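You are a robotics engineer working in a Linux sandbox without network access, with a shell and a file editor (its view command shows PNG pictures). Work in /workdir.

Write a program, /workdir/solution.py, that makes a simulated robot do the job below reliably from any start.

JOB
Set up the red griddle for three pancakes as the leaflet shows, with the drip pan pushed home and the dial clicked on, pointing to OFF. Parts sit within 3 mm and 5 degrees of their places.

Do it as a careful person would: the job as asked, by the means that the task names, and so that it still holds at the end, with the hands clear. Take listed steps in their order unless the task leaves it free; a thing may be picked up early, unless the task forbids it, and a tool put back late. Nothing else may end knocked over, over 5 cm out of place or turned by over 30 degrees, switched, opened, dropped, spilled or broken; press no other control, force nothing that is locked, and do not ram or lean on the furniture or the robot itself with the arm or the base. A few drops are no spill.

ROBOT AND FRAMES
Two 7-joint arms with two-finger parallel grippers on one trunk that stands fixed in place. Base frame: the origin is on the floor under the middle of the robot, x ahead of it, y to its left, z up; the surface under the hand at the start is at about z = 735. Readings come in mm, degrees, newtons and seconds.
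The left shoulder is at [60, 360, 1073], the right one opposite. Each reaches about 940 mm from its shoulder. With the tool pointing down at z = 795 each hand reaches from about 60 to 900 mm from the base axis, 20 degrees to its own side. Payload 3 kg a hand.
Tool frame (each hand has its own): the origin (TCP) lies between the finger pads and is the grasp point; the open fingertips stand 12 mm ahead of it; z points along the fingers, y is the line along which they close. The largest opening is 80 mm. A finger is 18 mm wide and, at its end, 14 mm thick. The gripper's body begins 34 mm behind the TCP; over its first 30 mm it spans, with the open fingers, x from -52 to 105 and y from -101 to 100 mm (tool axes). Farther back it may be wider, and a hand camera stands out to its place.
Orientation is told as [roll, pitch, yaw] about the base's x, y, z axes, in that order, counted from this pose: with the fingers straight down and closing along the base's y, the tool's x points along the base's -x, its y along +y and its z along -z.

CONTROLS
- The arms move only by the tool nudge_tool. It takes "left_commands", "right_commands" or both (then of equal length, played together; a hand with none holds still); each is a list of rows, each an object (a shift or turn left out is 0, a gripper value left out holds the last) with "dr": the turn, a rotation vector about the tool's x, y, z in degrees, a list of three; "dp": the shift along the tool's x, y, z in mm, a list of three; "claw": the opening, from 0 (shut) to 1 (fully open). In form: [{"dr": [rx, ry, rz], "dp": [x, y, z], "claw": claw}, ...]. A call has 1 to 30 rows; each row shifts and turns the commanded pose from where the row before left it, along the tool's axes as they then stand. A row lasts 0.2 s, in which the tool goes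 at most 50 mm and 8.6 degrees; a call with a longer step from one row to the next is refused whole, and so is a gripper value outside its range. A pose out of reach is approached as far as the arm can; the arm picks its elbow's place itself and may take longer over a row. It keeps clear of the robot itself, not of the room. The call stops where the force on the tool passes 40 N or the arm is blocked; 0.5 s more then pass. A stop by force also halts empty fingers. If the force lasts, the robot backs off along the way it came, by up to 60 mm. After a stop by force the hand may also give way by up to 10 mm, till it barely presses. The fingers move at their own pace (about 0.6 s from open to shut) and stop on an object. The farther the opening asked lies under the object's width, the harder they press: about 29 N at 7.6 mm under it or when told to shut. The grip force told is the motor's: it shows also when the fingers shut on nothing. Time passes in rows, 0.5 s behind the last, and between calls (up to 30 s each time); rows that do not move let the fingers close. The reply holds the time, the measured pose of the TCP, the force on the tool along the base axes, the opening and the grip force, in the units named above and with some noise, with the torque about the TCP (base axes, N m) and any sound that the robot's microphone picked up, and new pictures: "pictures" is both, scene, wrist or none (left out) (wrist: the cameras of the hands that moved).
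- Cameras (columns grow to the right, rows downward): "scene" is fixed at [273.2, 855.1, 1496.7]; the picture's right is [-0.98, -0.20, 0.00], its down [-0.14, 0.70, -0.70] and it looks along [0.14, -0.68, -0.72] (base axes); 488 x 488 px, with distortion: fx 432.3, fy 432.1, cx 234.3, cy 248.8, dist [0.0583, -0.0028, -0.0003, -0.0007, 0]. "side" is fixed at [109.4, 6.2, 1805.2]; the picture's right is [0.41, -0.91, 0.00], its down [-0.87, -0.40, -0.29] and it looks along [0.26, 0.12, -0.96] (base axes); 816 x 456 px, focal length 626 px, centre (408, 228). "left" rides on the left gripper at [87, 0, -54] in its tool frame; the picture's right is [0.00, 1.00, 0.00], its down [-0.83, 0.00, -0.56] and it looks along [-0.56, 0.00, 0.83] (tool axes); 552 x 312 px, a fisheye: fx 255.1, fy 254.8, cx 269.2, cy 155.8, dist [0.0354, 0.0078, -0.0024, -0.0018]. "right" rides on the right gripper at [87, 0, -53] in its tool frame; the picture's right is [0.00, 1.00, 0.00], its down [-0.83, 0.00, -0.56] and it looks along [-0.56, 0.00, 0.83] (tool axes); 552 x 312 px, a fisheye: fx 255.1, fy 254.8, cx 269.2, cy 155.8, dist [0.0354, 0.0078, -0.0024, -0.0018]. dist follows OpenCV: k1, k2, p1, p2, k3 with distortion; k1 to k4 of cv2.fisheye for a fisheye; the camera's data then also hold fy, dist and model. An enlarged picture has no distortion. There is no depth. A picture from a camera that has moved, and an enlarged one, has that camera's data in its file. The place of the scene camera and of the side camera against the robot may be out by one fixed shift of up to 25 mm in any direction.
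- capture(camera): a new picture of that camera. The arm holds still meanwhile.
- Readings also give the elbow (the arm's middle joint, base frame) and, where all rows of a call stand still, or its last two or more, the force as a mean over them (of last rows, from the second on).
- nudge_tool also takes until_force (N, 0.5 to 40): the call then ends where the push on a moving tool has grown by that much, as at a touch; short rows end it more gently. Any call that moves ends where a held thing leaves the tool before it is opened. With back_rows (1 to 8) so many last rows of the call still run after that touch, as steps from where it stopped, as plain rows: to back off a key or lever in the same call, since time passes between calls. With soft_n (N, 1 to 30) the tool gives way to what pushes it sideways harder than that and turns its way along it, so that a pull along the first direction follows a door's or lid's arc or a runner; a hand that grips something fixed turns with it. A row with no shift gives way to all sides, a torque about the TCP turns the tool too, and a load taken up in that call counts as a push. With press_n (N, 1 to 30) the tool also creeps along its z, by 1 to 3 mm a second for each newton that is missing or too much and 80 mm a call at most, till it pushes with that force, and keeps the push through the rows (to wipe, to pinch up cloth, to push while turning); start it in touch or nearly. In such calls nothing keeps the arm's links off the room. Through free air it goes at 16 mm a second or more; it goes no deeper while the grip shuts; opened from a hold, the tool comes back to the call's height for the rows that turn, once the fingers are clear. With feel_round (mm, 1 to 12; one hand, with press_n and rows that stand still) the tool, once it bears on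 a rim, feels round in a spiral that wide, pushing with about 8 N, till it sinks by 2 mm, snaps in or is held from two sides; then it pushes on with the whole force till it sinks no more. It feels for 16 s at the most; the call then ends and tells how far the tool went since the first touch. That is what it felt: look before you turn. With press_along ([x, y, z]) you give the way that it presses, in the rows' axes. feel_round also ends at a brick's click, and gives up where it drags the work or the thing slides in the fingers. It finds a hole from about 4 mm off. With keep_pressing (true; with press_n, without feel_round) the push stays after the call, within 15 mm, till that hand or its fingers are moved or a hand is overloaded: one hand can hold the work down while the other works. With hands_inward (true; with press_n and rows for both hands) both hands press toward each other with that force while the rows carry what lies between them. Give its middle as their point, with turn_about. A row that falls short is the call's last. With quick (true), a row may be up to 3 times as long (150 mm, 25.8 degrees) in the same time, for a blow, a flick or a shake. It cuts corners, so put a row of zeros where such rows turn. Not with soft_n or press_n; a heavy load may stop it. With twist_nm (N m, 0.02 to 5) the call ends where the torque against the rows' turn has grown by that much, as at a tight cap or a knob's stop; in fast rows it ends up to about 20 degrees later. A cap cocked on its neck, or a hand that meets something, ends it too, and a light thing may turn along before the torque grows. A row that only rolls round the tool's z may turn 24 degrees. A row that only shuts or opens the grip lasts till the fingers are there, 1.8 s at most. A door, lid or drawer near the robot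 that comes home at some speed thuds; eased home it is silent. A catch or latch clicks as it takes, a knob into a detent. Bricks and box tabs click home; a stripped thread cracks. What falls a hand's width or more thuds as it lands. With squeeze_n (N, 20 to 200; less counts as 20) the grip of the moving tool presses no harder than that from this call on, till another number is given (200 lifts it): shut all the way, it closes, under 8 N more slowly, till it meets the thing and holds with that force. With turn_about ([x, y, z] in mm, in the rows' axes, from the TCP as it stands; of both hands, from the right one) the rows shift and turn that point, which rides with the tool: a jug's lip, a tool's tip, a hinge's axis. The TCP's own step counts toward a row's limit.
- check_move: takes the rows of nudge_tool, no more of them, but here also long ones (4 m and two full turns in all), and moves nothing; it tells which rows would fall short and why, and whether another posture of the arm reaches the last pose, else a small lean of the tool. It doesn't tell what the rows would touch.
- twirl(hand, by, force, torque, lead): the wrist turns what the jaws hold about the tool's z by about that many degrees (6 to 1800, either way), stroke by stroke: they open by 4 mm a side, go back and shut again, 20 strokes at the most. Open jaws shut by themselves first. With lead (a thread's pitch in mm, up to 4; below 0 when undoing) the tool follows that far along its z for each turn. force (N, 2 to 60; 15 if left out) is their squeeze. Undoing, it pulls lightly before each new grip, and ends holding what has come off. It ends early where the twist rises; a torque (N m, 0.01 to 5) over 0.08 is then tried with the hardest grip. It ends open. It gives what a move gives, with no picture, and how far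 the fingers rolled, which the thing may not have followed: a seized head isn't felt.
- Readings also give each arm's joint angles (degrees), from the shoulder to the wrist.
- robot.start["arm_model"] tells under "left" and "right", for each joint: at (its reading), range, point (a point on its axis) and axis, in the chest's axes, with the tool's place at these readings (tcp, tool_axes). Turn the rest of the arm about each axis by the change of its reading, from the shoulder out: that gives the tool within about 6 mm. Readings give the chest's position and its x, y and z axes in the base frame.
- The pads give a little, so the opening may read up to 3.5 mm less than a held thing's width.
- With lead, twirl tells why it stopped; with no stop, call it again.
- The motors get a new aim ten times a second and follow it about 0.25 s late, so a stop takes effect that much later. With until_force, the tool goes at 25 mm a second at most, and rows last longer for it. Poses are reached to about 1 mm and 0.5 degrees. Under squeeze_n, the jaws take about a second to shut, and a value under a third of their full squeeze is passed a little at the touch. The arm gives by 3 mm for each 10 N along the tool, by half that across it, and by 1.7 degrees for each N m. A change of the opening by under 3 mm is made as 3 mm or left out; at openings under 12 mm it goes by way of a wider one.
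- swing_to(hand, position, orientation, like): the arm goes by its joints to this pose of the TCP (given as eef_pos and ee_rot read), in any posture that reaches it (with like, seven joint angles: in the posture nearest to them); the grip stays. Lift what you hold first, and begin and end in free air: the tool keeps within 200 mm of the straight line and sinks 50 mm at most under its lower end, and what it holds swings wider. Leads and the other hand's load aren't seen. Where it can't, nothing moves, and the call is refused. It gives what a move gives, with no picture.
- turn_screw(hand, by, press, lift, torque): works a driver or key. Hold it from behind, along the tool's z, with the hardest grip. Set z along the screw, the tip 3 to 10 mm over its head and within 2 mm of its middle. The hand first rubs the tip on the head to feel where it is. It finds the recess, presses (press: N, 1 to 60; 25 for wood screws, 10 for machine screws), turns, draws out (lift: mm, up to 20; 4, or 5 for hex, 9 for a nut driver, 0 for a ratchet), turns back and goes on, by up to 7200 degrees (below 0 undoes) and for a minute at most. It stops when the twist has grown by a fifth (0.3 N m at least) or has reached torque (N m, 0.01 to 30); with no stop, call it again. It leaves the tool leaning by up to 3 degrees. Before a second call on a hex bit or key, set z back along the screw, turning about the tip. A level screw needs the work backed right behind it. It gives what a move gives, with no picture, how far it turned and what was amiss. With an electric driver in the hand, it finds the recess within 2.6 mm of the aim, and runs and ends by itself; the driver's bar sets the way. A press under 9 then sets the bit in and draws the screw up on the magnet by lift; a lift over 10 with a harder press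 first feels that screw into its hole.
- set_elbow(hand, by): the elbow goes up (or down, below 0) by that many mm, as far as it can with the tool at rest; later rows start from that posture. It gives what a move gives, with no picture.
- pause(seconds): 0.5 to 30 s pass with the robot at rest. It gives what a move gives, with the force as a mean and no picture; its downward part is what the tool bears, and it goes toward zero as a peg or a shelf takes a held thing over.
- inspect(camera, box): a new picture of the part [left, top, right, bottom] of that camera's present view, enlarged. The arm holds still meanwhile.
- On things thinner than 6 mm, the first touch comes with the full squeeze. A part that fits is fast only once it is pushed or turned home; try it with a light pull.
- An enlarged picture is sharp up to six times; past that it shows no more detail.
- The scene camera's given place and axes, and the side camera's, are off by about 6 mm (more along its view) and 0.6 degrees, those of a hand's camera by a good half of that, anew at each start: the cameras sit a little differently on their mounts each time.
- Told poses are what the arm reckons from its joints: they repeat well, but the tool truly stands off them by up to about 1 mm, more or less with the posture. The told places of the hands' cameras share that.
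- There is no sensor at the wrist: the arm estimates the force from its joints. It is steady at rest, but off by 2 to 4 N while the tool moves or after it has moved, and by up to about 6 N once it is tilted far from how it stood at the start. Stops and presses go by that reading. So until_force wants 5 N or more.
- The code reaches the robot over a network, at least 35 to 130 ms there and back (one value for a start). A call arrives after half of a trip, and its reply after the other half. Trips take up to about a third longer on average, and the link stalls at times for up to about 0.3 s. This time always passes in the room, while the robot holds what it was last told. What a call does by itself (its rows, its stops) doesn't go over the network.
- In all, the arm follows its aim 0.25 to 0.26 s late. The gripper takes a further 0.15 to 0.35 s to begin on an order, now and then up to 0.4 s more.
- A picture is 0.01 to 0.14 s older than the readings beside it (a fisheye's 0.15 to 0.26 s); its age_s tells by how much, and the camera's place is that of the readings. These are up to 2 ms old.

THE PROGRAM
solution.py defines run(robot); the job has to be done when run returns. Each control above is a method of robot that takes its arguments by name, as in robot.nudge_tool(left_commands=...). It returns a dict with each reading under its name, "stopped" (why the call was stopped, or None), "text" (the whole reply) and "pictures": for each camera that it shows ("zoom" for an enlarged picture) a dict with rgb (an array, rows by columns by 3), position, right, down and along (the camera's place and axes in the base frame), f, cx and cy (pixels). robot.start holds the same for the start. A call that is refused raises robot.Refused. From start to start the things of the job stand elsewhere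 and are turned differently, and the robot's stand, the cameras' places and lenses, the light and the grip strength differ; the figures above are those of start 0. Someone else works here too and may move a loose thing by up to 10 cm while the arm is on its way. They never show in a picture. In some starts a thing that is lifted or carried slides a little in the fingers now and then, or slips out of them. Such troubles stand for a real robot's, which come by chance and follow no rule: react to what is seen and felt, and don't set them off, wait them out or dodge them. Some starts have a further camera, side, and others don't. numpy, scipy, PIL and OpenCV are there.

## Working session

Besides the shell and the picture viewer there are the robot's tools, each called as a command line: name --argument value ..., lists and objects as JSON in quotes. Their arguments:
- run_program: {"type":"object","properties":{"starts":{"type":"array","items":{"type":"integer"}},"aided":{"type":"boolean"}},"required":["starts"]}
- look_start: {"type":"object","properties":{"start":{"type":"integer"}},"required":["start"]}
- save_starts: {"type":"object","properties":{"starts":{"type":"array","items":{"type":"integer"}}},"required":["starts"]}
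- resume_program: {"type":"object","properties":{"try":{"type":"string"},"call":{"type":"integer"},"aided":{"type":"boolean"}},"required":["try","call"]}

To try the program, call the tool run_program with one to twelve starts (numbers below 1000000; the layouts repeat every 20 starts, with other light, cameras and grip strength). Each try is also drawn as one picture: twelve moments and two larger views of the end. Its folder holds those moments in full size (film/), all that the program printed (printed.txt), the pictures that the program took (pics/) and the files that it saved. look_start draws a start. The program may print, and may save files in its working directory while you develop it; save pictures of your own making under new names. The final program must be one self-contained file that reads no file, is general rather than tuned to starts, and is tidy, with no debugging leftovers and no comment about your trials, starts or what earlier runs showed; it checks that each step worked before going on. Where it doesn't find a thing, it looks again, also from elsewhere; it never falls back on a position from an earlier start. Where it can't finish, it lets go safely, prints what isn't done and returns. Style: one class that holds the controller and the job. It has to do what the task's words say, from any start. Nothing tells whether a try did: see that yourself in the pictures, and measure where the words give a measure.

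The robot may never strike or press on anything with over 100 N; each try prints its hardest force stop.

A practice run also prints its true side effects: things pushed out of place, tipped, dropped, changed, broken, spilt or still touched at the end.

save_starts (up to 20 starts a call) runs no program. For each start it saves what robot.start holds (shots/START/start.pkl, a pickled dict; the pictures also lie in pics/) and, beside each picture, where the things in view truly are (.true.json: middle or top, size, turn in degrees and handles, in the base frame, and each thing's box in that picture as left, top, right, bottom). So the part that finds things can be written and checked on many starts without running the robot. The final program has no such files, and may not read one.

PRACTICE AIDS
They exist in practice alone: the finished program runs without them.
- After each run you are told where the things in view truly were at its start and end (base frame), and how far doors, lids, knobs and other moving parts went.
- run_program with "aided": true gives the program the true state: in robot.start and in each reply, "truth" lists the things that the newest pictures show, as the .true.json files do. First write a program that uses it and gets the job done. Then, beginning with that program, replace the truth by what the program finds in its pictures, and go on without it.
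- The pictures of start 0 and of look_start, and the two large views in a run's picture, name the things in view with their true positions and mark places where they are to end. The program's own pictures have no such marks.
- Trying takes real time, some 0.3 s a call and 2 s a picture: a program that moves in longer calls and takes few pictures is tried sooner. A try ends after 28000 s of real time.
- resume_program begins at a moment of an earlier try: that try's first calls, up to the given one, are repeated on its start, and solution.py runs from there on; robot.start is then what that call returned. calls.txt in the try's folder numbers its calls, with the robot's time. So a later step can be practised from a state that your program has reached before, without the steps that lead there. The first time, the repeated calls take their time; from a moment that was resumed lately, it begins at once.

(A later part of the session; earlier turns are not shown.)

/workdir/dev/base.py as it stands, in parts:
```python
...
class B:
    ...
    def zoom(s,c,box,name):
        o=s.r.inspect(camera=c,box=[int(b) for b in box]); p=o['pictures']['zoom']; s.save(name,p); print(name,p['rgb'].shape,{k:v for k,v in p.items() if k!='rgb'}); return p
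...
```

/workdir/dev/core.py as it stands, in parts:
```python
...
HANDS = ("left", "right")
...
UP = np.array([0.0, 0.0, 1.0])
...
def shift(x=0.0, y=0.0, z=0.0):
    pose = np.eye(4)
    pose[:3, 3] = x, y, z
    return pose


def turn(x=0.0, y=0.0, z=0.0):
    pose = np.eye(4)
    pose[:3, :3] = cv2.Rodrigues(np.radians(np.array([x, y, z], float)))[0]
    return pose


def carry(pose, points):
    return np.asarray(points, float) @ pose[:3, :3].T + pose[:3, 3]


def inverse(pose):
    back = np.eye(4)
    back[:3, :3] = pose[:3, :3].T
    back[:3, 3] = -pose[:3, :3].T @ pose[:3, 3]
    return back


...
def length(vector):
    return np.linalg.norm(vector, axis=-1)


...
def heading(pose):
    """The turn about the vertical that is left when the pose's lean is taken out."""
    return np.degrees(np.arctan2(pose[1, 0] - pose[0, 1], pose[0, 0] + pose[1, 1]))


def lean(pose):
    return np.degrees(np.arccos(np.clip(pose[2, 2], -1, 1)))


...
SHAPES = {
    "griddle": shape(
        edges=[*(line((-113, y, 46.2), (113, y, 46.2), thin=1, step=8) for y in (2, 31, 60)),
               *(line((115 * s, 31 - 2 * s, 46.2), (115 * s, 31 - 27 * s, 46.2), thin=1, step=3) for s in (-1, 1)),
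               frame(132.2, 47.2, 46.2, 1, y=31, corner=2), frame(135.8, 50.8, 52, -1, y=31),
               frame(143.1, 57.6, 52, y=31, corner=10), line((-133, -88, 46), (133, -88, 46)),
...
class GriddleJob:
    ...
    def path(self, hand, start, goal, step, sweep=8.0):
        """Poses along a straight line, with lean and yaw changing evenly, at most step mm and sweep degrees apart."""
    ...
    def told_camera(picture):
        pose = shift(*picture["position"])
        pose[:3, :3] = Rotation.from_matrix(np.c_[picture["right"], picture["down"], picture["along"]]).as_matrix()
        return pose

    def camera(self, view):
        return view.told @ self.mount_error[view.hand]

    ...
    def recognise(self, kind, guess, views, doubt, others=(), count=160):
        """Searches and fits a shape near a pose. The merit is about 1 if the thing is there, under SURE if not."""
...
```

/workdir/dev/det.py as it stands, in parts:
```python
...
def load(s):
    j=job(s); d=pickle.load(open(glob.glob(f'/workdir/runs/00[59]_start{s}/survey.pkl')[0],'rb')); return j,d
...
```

View /tmp/a.png

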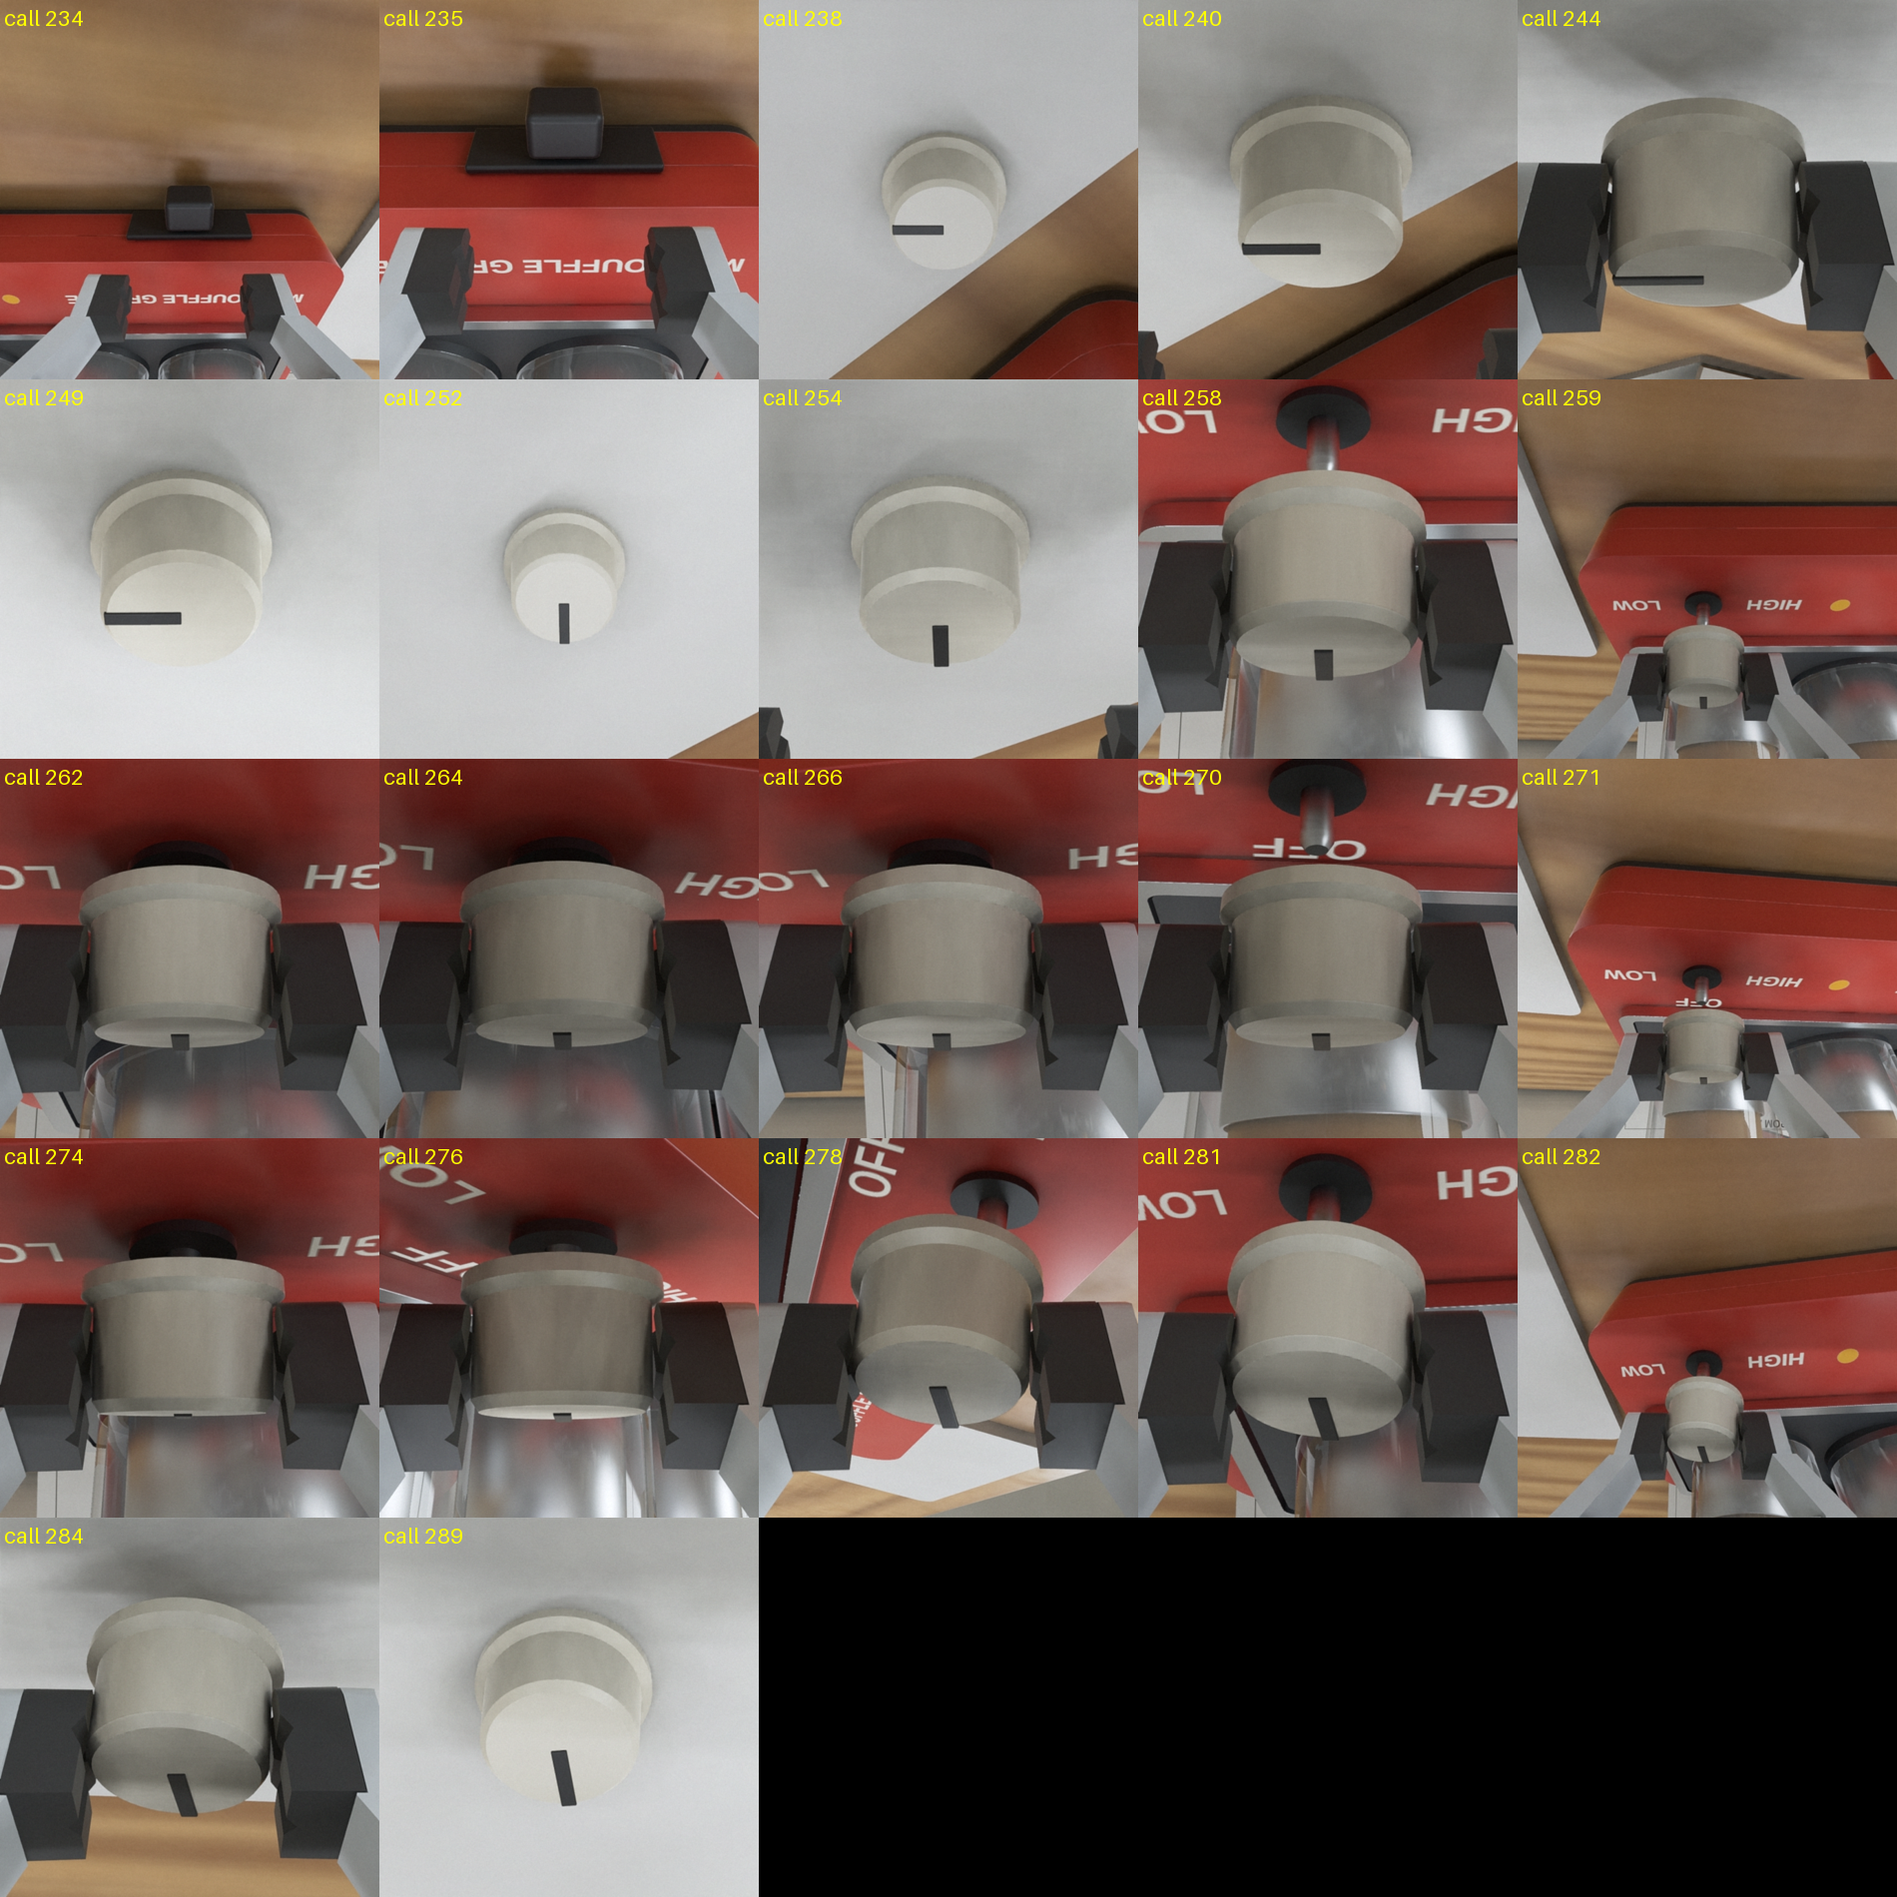

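View /tmp/b.png

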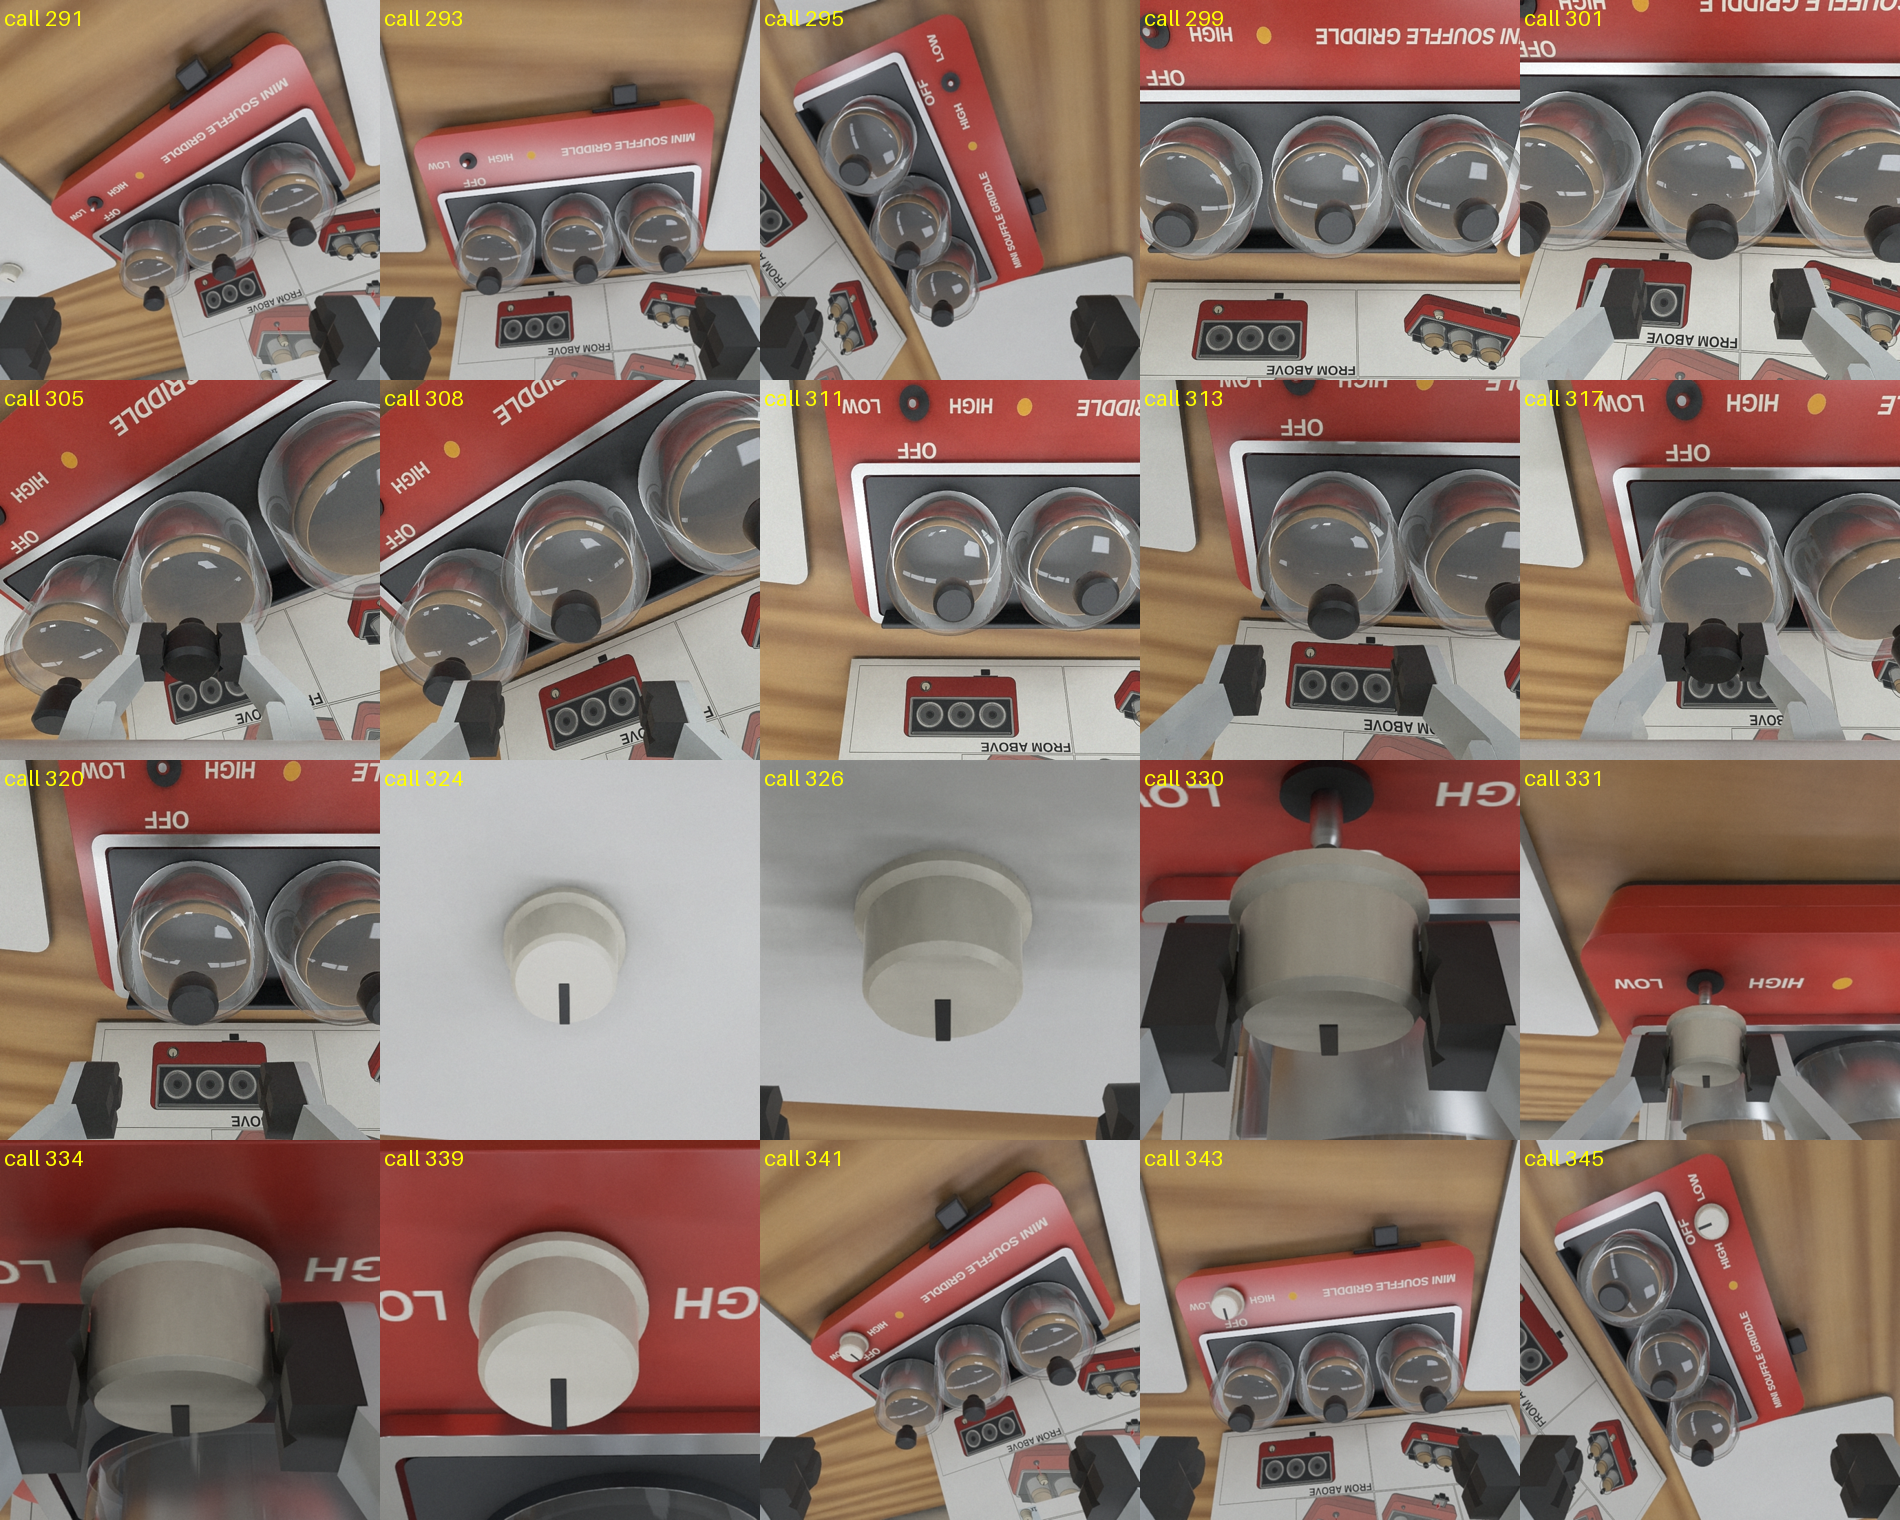

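```bash
cd /workdir
for d in runs/02[0-2]* runs/024* runs/027* runs/029* runs/032*; do [ -f $d/log.txt ] || continue; echo "$(basename $d) $(awk '/^== dial/,0' $d/log.txt | grep -E "plan call|held|push ->|TOUCH|felt|feel" | sed -E 's/.*plan call.* grip ([0-9T]+) .*lean ([0-9]+) spot (False)?.*/| g\1 l\2/; s/.*held v[0-9]+ (True|False) \[[^]]*\] d /h/; s/.*push -> (True|False) off (\[[^]]*\]).*/P\1\2/; s/.*! call.*TOUCH.*/T/; s/.*! call.*/FEEL/' | tr -d '\n' | tr -s ' ' | cut -c1-210)"; done | tail -42
python3 - <<'E'
import numpy as np
E={k:[] for k in ('plate','ring','collar','cover','pan','dial')}
for row in open('/workdir/dev/ends.txt'):
    s,g,pl,r,c,v,pan,d=[np.array(p.split(),float) for p in row.split(';')]
    a=np.radians(g[2]); R=np.array([[np.cos(a),np.sin(a)],[-np.sin(a),np.cos(a)]])
    loc=lambda p:(np.reshape(p,(-1,len(p) if len(p)==4 else 3))[:,:2]-g[:2])@R.T
    E['plate'].append(loc(pl)[0]-(0,31)); E['pan'].append(loc(pan)[0]-(-70,-66.3)); E['dial'].append(loc(d)[0]-(99.7,-58))
    for k,p in(('ring',r),('collar',c),('cover',v)):
        for q in loc(p): E[k].append(q-(86*round(q[0]/86),26))
for k,e in E.items(): e=np.array(e); print(k,len(e),e.mean(0).round(2),e.std(0).round(2),e.min(0).round(1),e.max(0).round(1))
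E
head -c 900 shots/0/pics/000_scene.true.json 2>/dev/null || ls shots/0 shots/0/pics
```

```text
020_start10 | g17 l10h(0.0,-0.4,1.1) y-0.8 t[1.1 0.6]h(0.3,-0.6,0.3) y-0.7 t[-1.2 -1.1]PTrue[ 0.7 -2.3 0.3]
020_start11 | g1 l10h(-0.6,-0.3,1.3) y0.9 t[ 0.2 -1.7]T| g13 l10h(1.4,-0.4,1.0) y-0.4 t[1.6 0.5]TFEELh(-0.2,-0.4,0.0) y-0.0 t[1. 0.3]TPTrue[0.9 0.7 0.1]
020_start12 | g13 l10h(0.0,-0.5,1.0) y-0.0 t[1.1 0.3]h(-0.2,-0.8,0.3) y0.4 t[ 1.3 -0.4]TPTrue[0.5 1. 0.3]
020_start13 | g15 l10h(0.3,-0.7,1.2) y0.1 t[0.3 0.3]Th(-0.1,-0.9,0.6) y-0.3 t[1.2 0.5]TPTrue[0.8 0.6 0.2]
020_start14 | g17 l10h(-0.8,-0.1,1.1) y-1.4 t[1.1 1.3]Th(1.0,-0.7,-0.0) y-1.4 t[1.5 0.6]PTrue[ 0.5 -0.1 0.3]
021_start15 | g13 l10h(-0.6,-0.8,1.2) y-0.0 t[1.3 0.2]TFEELh(0.4,-0.5,0.0) y0.0 t[ 0.9 -0.2]TPTrue[1.1 1.1 0.2]
021_start16 | g15 l10h(0.4,-1.0,-1.4) y0.0 t[2.2 0.6]TFEELh(-0.1,-0.5,0.4) y-0.0 t[1. 0.2]TPTrue[1.4 1. 0.2]
021_start17 | g13 l10h(-0.5,-0.7,1.0) y-0.0 t[1.1 0.1]Th(0.3,-0.6,0.2) y0.0 t[-0.3 -0.2]TPTrue[1. 0.9 0.1]
021_start18 | g13 l10h(-0.3,-0.1,1.1) y-0.0 t[ 1.2 -0.4]Th(0.1,-1.2,0.2) y-0.0 t[ 1.4 -0.3]TPTrue[0.8 0.6 0.3]
021_start19 | g24 l0h(-0.1,-0.1,1.8) y-0.0 t[-0.1 0.3]T| g13 l10h(0.2,-0.8,1.0) y0.0 t[1.2 0.4]h(0.4,-1.0,0.5) y-0.0 t[0.3 0.3]TPTrue[0.8 0.7 0.6]
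022_start40 | g13 l10h(1.2,-0.7,1.3) y0.0 t[1. 0.3]Th(-0.0,-0.9,0.3) y0.0 t[0.4 0.1]TPTrue[0.8 0.7 0.3]
022_start41 | g12 l0h(-0.9,-0.3,0.7) y0.0 t[ 0.2 -0.1]T| g13 l10h(-0.4,-0.4,1.4) y-0.0 t[1.1 0.1]Th(-0.2,-0.7,0.5) y-0.0 t[ 0. -0.1]TPTrue[1.1 1.2 0.4]
022_start42 | g1 l10h(-0.4,-0.3,1.0) y-0.0 t[ 0.2 -1.5]T| g13 l10h(-0.2,-0.6,1.9) y0.0 t[0.9 0.2]TFEELh(0.1,-0.9,-0.0) y0.0 t[ 0.9 -0.3]TPTrue[1.2 0.4 0.2]
022_start43 | g13 l10h(-1.1,-0.9,1.3) y0.0 t[ 0.8 -0.2]Th(0.3,-0.8,0.7) y0.0 t[ 0.6 -0.3]TPTrue[1.4 1.4 0.2]
022_start44 | g13 l10h(-0.3,-1.2,0.5) y-0.0 t[ 1.1 -0.1]Th(0.2,-0.2,0.2) y-0.0 t[ 0.2 -0.2]TPTrue[0.8 1. 0.3]
024_start45 | g13 l10h(0.0,-0.1,1.2) y-0.0 t[1.3 0.2]Th(0.5,-0.7,0.3) y0.0 t[ 0.3 -0.3]TPTrue[0.8 1.1 0.2]
024_start46 | g15 l10h(1.2,-1.4,-0.3) y-2.7 t[-7.1 -1.8]Th(0.1,-0.1,-0.1) y-0.0 t[1.5 0.4]TPTrue[3.1 0.6 0.7]
024_start47 | g36 l0FEEL| g13 l10h(-0.3,-0.4,1.4) y0.0 t[ 1.6 -0.2]Th(0.3,-0.6,0.5) y-0.0 t[0.1 0.3]TPTrue[0.8 1.2 0.2]
024_start48 | g12 l0FEEL| g12 l0h(0.6,-0.5,0.9) y-0.0 t[ 0.3 -0.4]T| g13 l10h(-0.0,-0.9,-1.6) y0.0 t[1.3 0.2]Th(-0.2,-1.1,0.5) y0.0 t[-5.6 -0.1]h(0.1,-0.1,-0.3) y0.0 t[-2.2 -0.5]TPTrue[1.4 1.2 0.1]
024_start49 | g13 l10h(0.9,-0.4,1.1) y0.0 t[ 1.5 -0.1]Th(0.2,-0.9,0.3) y-0.0 t[ 1.2 -0. ]TPTrue[1. 0.9 0.2]
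027_start50 | g17 l10h(-0.7,-0.6,1.3) y0.0 t[1.2 0.8]Th(0.5,-0.8,0.2) y-0.0 t[ 0.6 -0.2]TPTrue[1.4 0.6 0.3]
027_start51 
027_start52 | g13 l10h(0.5,-0.6,0.9) y-0.0 t[ 1.5 -0.1]Th(-0.1,-0.8,0.1) y-0.0 t[ 0.7 -0.1]TPTrue[0.3 0.5 0.2]
027_start53 | g25 l10h(0.3,0.0,1.5) y-0.0 t[-0.5 1.7]T| g13 l10h(0.2,-0.7,1.1) y0.0 t[ 1.6 -0. ]Th(-0.1,-0.7,0.3) y0.0 t[-1.7 -0.3]TPTrue[1.2 0.9 0.4]
027_start54 | g13 l10h(0.1,-0.4,1.5) y-0.0 t[1.6 0.5]Th(0.3,-0.8,0.2) y-0.0 t[ 0.6 -0.3]TPTrue[0.9 0.5 0.3]
027_start55 | g13 l10h(0.5,0.4,1.1) y0.0 t[ 1.3 -0.5]TFEELh(-0.7,-1.3,0.7) y0.0 t[0.8 0.6]TPTrue[0.9 1.4 0.2]
027_start56 
027_start57 | g24 l0h(0.3,1.0,0.7) y-0.0 t[0.2 0.2]T| g13 l10h(0.1,-0.6,1.3) y-0.0 t[ 1.2 -0.2]h(-0.4,-0.7,0.1) y-0.0 t[0.5 0.1]TPTrue[ 0.2 -0.8 0.2]
027_start58 | g13 l10h(0.4,-0.8,1.0) y0.0 t[0.9 0.3]TFEELh(0.2,-0.7,0.1) y-0.0 t[ 0.9 -0. ]TPTrue[1.2 0.5 0.2]
027_start59 | g24 l0h(0.8,-0.3,1.0) y0.0 t[-0.3 0.7]T| g13 l10FEEL| g13 l10h(-0.2,0.1,2.3) y0.0 t[ 1.2 -0.3]Th(-0.4,-0.9,0.4) y-0.0 t[-0.4 0.5]TPTrue[0.9 1.3 0.2]
029_start60 | g13 l10h(-0.2,-0.3,1.3) y-0.0 t[1.2 0.6]Th(-0.1,-0.7,0.1) y-0.0 t[ 1. -0.5]TPTrue[0.1 0.6 0.3]
029_start61 | g12 l0h(-1.0,-0.6,1.5) y0.0 t[ 0.6 -0.4]T| g13 l10h(-0.3,-0.7,1.7) y-0.0 t[1.5 0.1]h(-0.2,-0.5,0.3) y-0.0 t[-0.3 0.2]TPTrue[0.6 0.9 0.2]
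029_start62 | g1 l10h(-1.0,-0.6,0.7) y-0.0 t[ 0.3 -1.3]T| g13 l10h(0.8,-1.1,0.8) y0.0 t[1.2 0.9]h(-0.2,-0.8,0.4) y0.0 t[ 0.4 -0.4]TPTrue[0.8 1.1 0.5]
029_start63 | g13 l10h(0.0,-0.3,1.3) y0.0 t[ 0.8 -0.1]Th(0.0,-0.8,0.5) y-0.0 t[ 0.7 -0.2]TPTrue[0.3 0.7 0.2]
029_start64 | g13 l10h(1.3,-0.9,1.3) y0.0 t[ 1.7 -0.1]Th(0.3,-0.3,0.5) y0.0 t[ 0.2 -0.1]TPTrue[0.7 1. 0.2]
029_start65 | g13 l10h(-1.1,-0.9,1.2) y-0.0 t[ 1.3 -0.2]Th(0.2,-1.1,0.2) y0.0 t[ 0.6 -0.3]TPTrue[0.8 0.8 0.3]
032_start59 | g24 l0h(0.3,-0.1,1.2) y-0.0 t[0.1 0.7]T| g13 l10h(-0.2,-0.5,0.8) y0.0 t[ 1.9 -0. ]Th(-0.1,-0.9,0.5) y-0.0 t[ 0.1 -0.2]TPTrue[0.8 0.5 0.4]
032_start65 | g13 l10h(-0.7,-0.2,1.2) y0.0 t[ 1.7 -0.4]Th(0.3,-1.3,0.2) y-0.0 t[ 0.6 -0. ]TPTrue[0.9 1. 0.5]
032_start72 | g13 l12h(0.3,-1.0,1.4) y0.0 t[1.2 0.2]Th(-0.0,-0.8,-0.0) y-0.0 t[ 0.3 -0.2]TPTrue[0.4 0.1 0.5]
032_start74 | g13 l10h(0.7,-1.0,1.1) y-0.0 t[0.9 0.1]h(0.1,-1.0,0.4) y0.0 t[0. 0.1]TPTrue[1.1 0.8 0.2]
032_start78 | g13 l10h(0.7,-0.7,1.0) y-0.0 t[1.1 0.1]h(-0.1,-0.8,0.7) y-0.0 t[ 0.6 -0.2]TPTrue[0.8 1.2 0.3]
032_start79 | g25 l10h(0.9,1.4,1.2) y0.0 t[0.1 1.7]T| g13 l10h(0.1,-0.8,1.3) y0.0 t[1.3 0.2]Th(-0.1,-0.5,0.1) y-0.0 t[0.4 0.2]TPTrue[0.9 0.7 0.3]
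plate 20 [ 0.12 -0.32] [0.64 0.73] [-1.  -1.9] [1.  1.1]
ring 60 [ 0.2  -0.33] [0.82 0.92] [-1.8 -2. ] [2. 2.]
collar 60 [ 0.28 -0.37] [0.9  0.97] [-2.2 -2.5] [2. 2.]
cover 60 [ 0.01 -0.47] [0.75 0.92] [-1.4 -3. ] [1.3 1.5]
pan 20 [-0.03 -0.39] [0.47 0.49] [-1.  -1.2] [1.  0.3]
dial 20 [ 0.21 -0.57] [0.55 0.55] [-0.7 -1.5] [1.4 0.7]
{"time_s": 0.0, "things": [{"name": "red griddle", "centre": [506.0, 177.0, 765.0], "size": [310.0, 177.0, 60.0], "yaw": -89.0, "tilt": 0, "foot_top_z": [735.0, 794.0], "box": [133, 191, 238, 305]}, {"name": "griddle plate", "centre": [445.0, 555.0, 758.0], "size": [270.0, 100.0, 30.0], "yaw": 0.0, "tilt": 0, "foot_top_z": [743.0, 773.0], "box": [81, 364, 249, 450]}, {"name": "pancake ring", "centre": [344.0, 291.0, 755.0], "size": [62.0, 62.0, 40.0], "yaw": -49.0, "tilt": 0, "foot_top_z": [735.0, 775.0], "box": [237, 274, 266, 309]}, {"name": "paper collar", "centre": [362.0, 53.0, 761.0], "size": [57.0, 57.0, 52.0], "yaw": -3.0, "tilt": 0, "foot_top_z": [735.0, 787.0], "box": [248, 200, 272, 231]}, {"name": "steam cover", "centre": [268.0, -147.0, 786.0], "size": [78.0, 78.0, 90.0], "yaw": 104.0, "tilt": 11, "foot_top_z": [733.0, 839.0], "box": [287, 149, 321, 187]}, {"name": "pancake 
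```

```bash
cd /workdir && cat dev/vw.py | head -30; cat > /tmp/el.py <<'E'
import sys; sys.path.insert(0,'/workdir/dev')
from vw import *
import json
from PIL import Image
s0=pickle.load(open('/workdir/shots/13/start.pkl','rb'))
j=GriddleJob(SimpleNamespace(start=s0))
def elev(v,pose):
    s=carry(inverse(pose),j.camera(v)[:3,3])-18.6*UP; return np.degrees(np.arcsin(s[2]/length(s)))
for f in sorted(glob.glob('/workdir/runs/024_start4[68]/views.pkl')+glob.glob('/workdir/runs/032*/views.pkl')):
    o=[]
    for v in pickle.load(open(f,'rb')):
        if v.held=='dial' and v.f>600:
            j.mount_error[v.hand]=v.me; g=[t[1] for t in v.things if t[0]=='dial'][0]
            p,m=j.recognise('dial',g,[v],3*SHAPES['dial'].slack,(),280); o.append(f'el{elev(v,p):.0f} tw{heading(inverse(g)@p):.1f} m{m:.2f}')
    print(f.split('/')[-2],o)
run='/workdir/runs/035_start93'
ins=[int(l.split()[0]) for l in open(run+'/calls.txt') if 'inspect' in l]
j.mount_error={h:np.eye(4) for h in HANDS}
way=SHAPES['dial'].grips[13]
for c,f in zip(ins,sorted(glob.glob(run+'/pics/*zoom.png'))):
    if c in (258,262,264,266,270,274,276,278,281,330,334):
        d=json.load(open(f[:-3]+'json')); told=j.told_camera(d)
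        # tool pose: lens centre is known; orientation of the zoom differs from the mount by the aim at the dial
        local=carry(inverse(j.mount['right']),carry(inverse(way.pose),SHAPES['dial'].centre)); ax=np.cross(UP,local/length(local))
        R=turn(*ax/length(ax)*np.degrees(np.arcsin(length(ax))))
        tool=told@inverse(R)@inverse(j.mount['right'])
        v=SimpleNamespace(hand='right',tool=tool,width=28,told=told,f=d['f'],centre=np.array([d['cx'],d['cy']]),rgb=np.array(Image.open(f).convert('RGB')),cache={})
        g=tool@inverse(way.pose); g=shift(z=760-g[2,3])@g; dz=g[2,3]-(tool@inverse(way.pose))[2,3]; v.tool=shift(z=dz)@tool; v.told=shift(z=dz)@told
        p,m=max((j.recognise('dial',g,[v],k*SHAPES['dial'].slack,(),460) for k in (2,4,6)),key=lambda r:r[1])
        print(c,f'el {elev(v,p):.0f} tilt in hand {lean(inverse(g)@p):.0f} twist {heading(inverse(g)@p):.1f} merit {m:.2f}')
E
python3 /tmp/el.py
```

```text
import sys; sys.path.insert(0,'/workdir/dev')
from ol import *
def loadrun(r):
    f=glob.glob(f'/workdir/runs/{r}*/views.pkl')[0]; s=int(f.split('start')[1].split('/')[0].split('_')[0]); return job(s),pickle.load(open(f,'rb'))
def restore(j,v):
    j.mount_error[v.hand]=v.me; j.things=[thing(*t) for t in v.things]; j.griddle=j.things[0] if j.things else None
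def overlay(j,v,size=None,kinds=None):
    restore(j,v); im=(255*(v.rgb[...,::-1]/255.)**0.7).astype(np.uint8).copy()
    for n,t in enumerate(j.things):
        if kinds and t.kind not in kinds: continue
        rows=j.edges(v,t.kind,t.pose,j.besides(t))
        if len(rows):
            for u in j.project(v,carry(t.pose,rows[:,:3]))[0]: cv2.circle(im,tuple(np.round(u*16).astype(int).tolist()),14,{'griddle':(255,255,0),'plate':(0,255,0),'ring':(255,0,255),'collar':(0,255,255)}.get(t.kind,(0,0,255)),-1,cv2.LINE_AA,4)
    im=im[::-1,::-1].copy()
    return cv2.resize(im,(size,size),interpolation=cv2.INTER_AREA) if size else im
if __name__=='__main__':
    j,V=loadrun(sys.argv[1]); I=list(map(int,sys.argv[2:])); n=len(I)
    sheet([overlay(j,V[i],None if n<=4 else 400) for i in I],cols=min(n,2) if n<=4 else 3)
024_start46 ['el12 tw-2.1 m1.04', 'el15 tw0.5 m1.24']
024_start48 ['el31 tw-0.2 m1.20', 'el24 tw-0.5 m1.05', 'el17 tw-0.6 m1.06', 'el16 tw0.1 m1.16']
032_start59 ['el28 tw1.6 m1.30', 'el18 tw-0.0 m1.08', 'el18 tw-0.1 m1.24']
032_start65 ['el19 tw0.0 m0.91', 'el20 tw0.1 m1.13']
032_start72 ['el22 tw0.2 m1.02', 'el22 tw0.1 m1.23']
032_start74 ['el24 tw0.1 m1.08', 'el24 tw-0.1 m1.23']
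032_start78 ['el23 tw0.2 m1.07', 'el23 tw0.1 m1.25']
032_start79 ['el21 tw-1.9 m1.09', 'el21 tw0.3 m1.03', 'el21 tw0.3 m1.26']
258 el 15 tilt in hand 7 twist -0.0 merit 0.75
262 el 16 tilt in hand 2 twist 12.0 merit 0.27
264 el 4 tilt in hand 7 twist 0.0 merit 0.50
266 el -2 tilt in hand 13 twist -0.0 merit 0.60
270 el 22 tilt in hand 7 twist -159.3 merit 0.67
274 el 11 tilt in hand 12 twist -0.0 merit 0.00
276 el -1 tilt in hand 11 twist -57.2 merit 0.56
278 el 3 tilt in hand 14 twist -0.0 merit 0.77
281 el 19 tilt in hand 4 twist 0.0 merit 0.61
330 el -10 tilt in hand 21 twist 0.0 merit 0.32
334 el 6 tilt in hand 15 twist 0.0 merit 0.00
```

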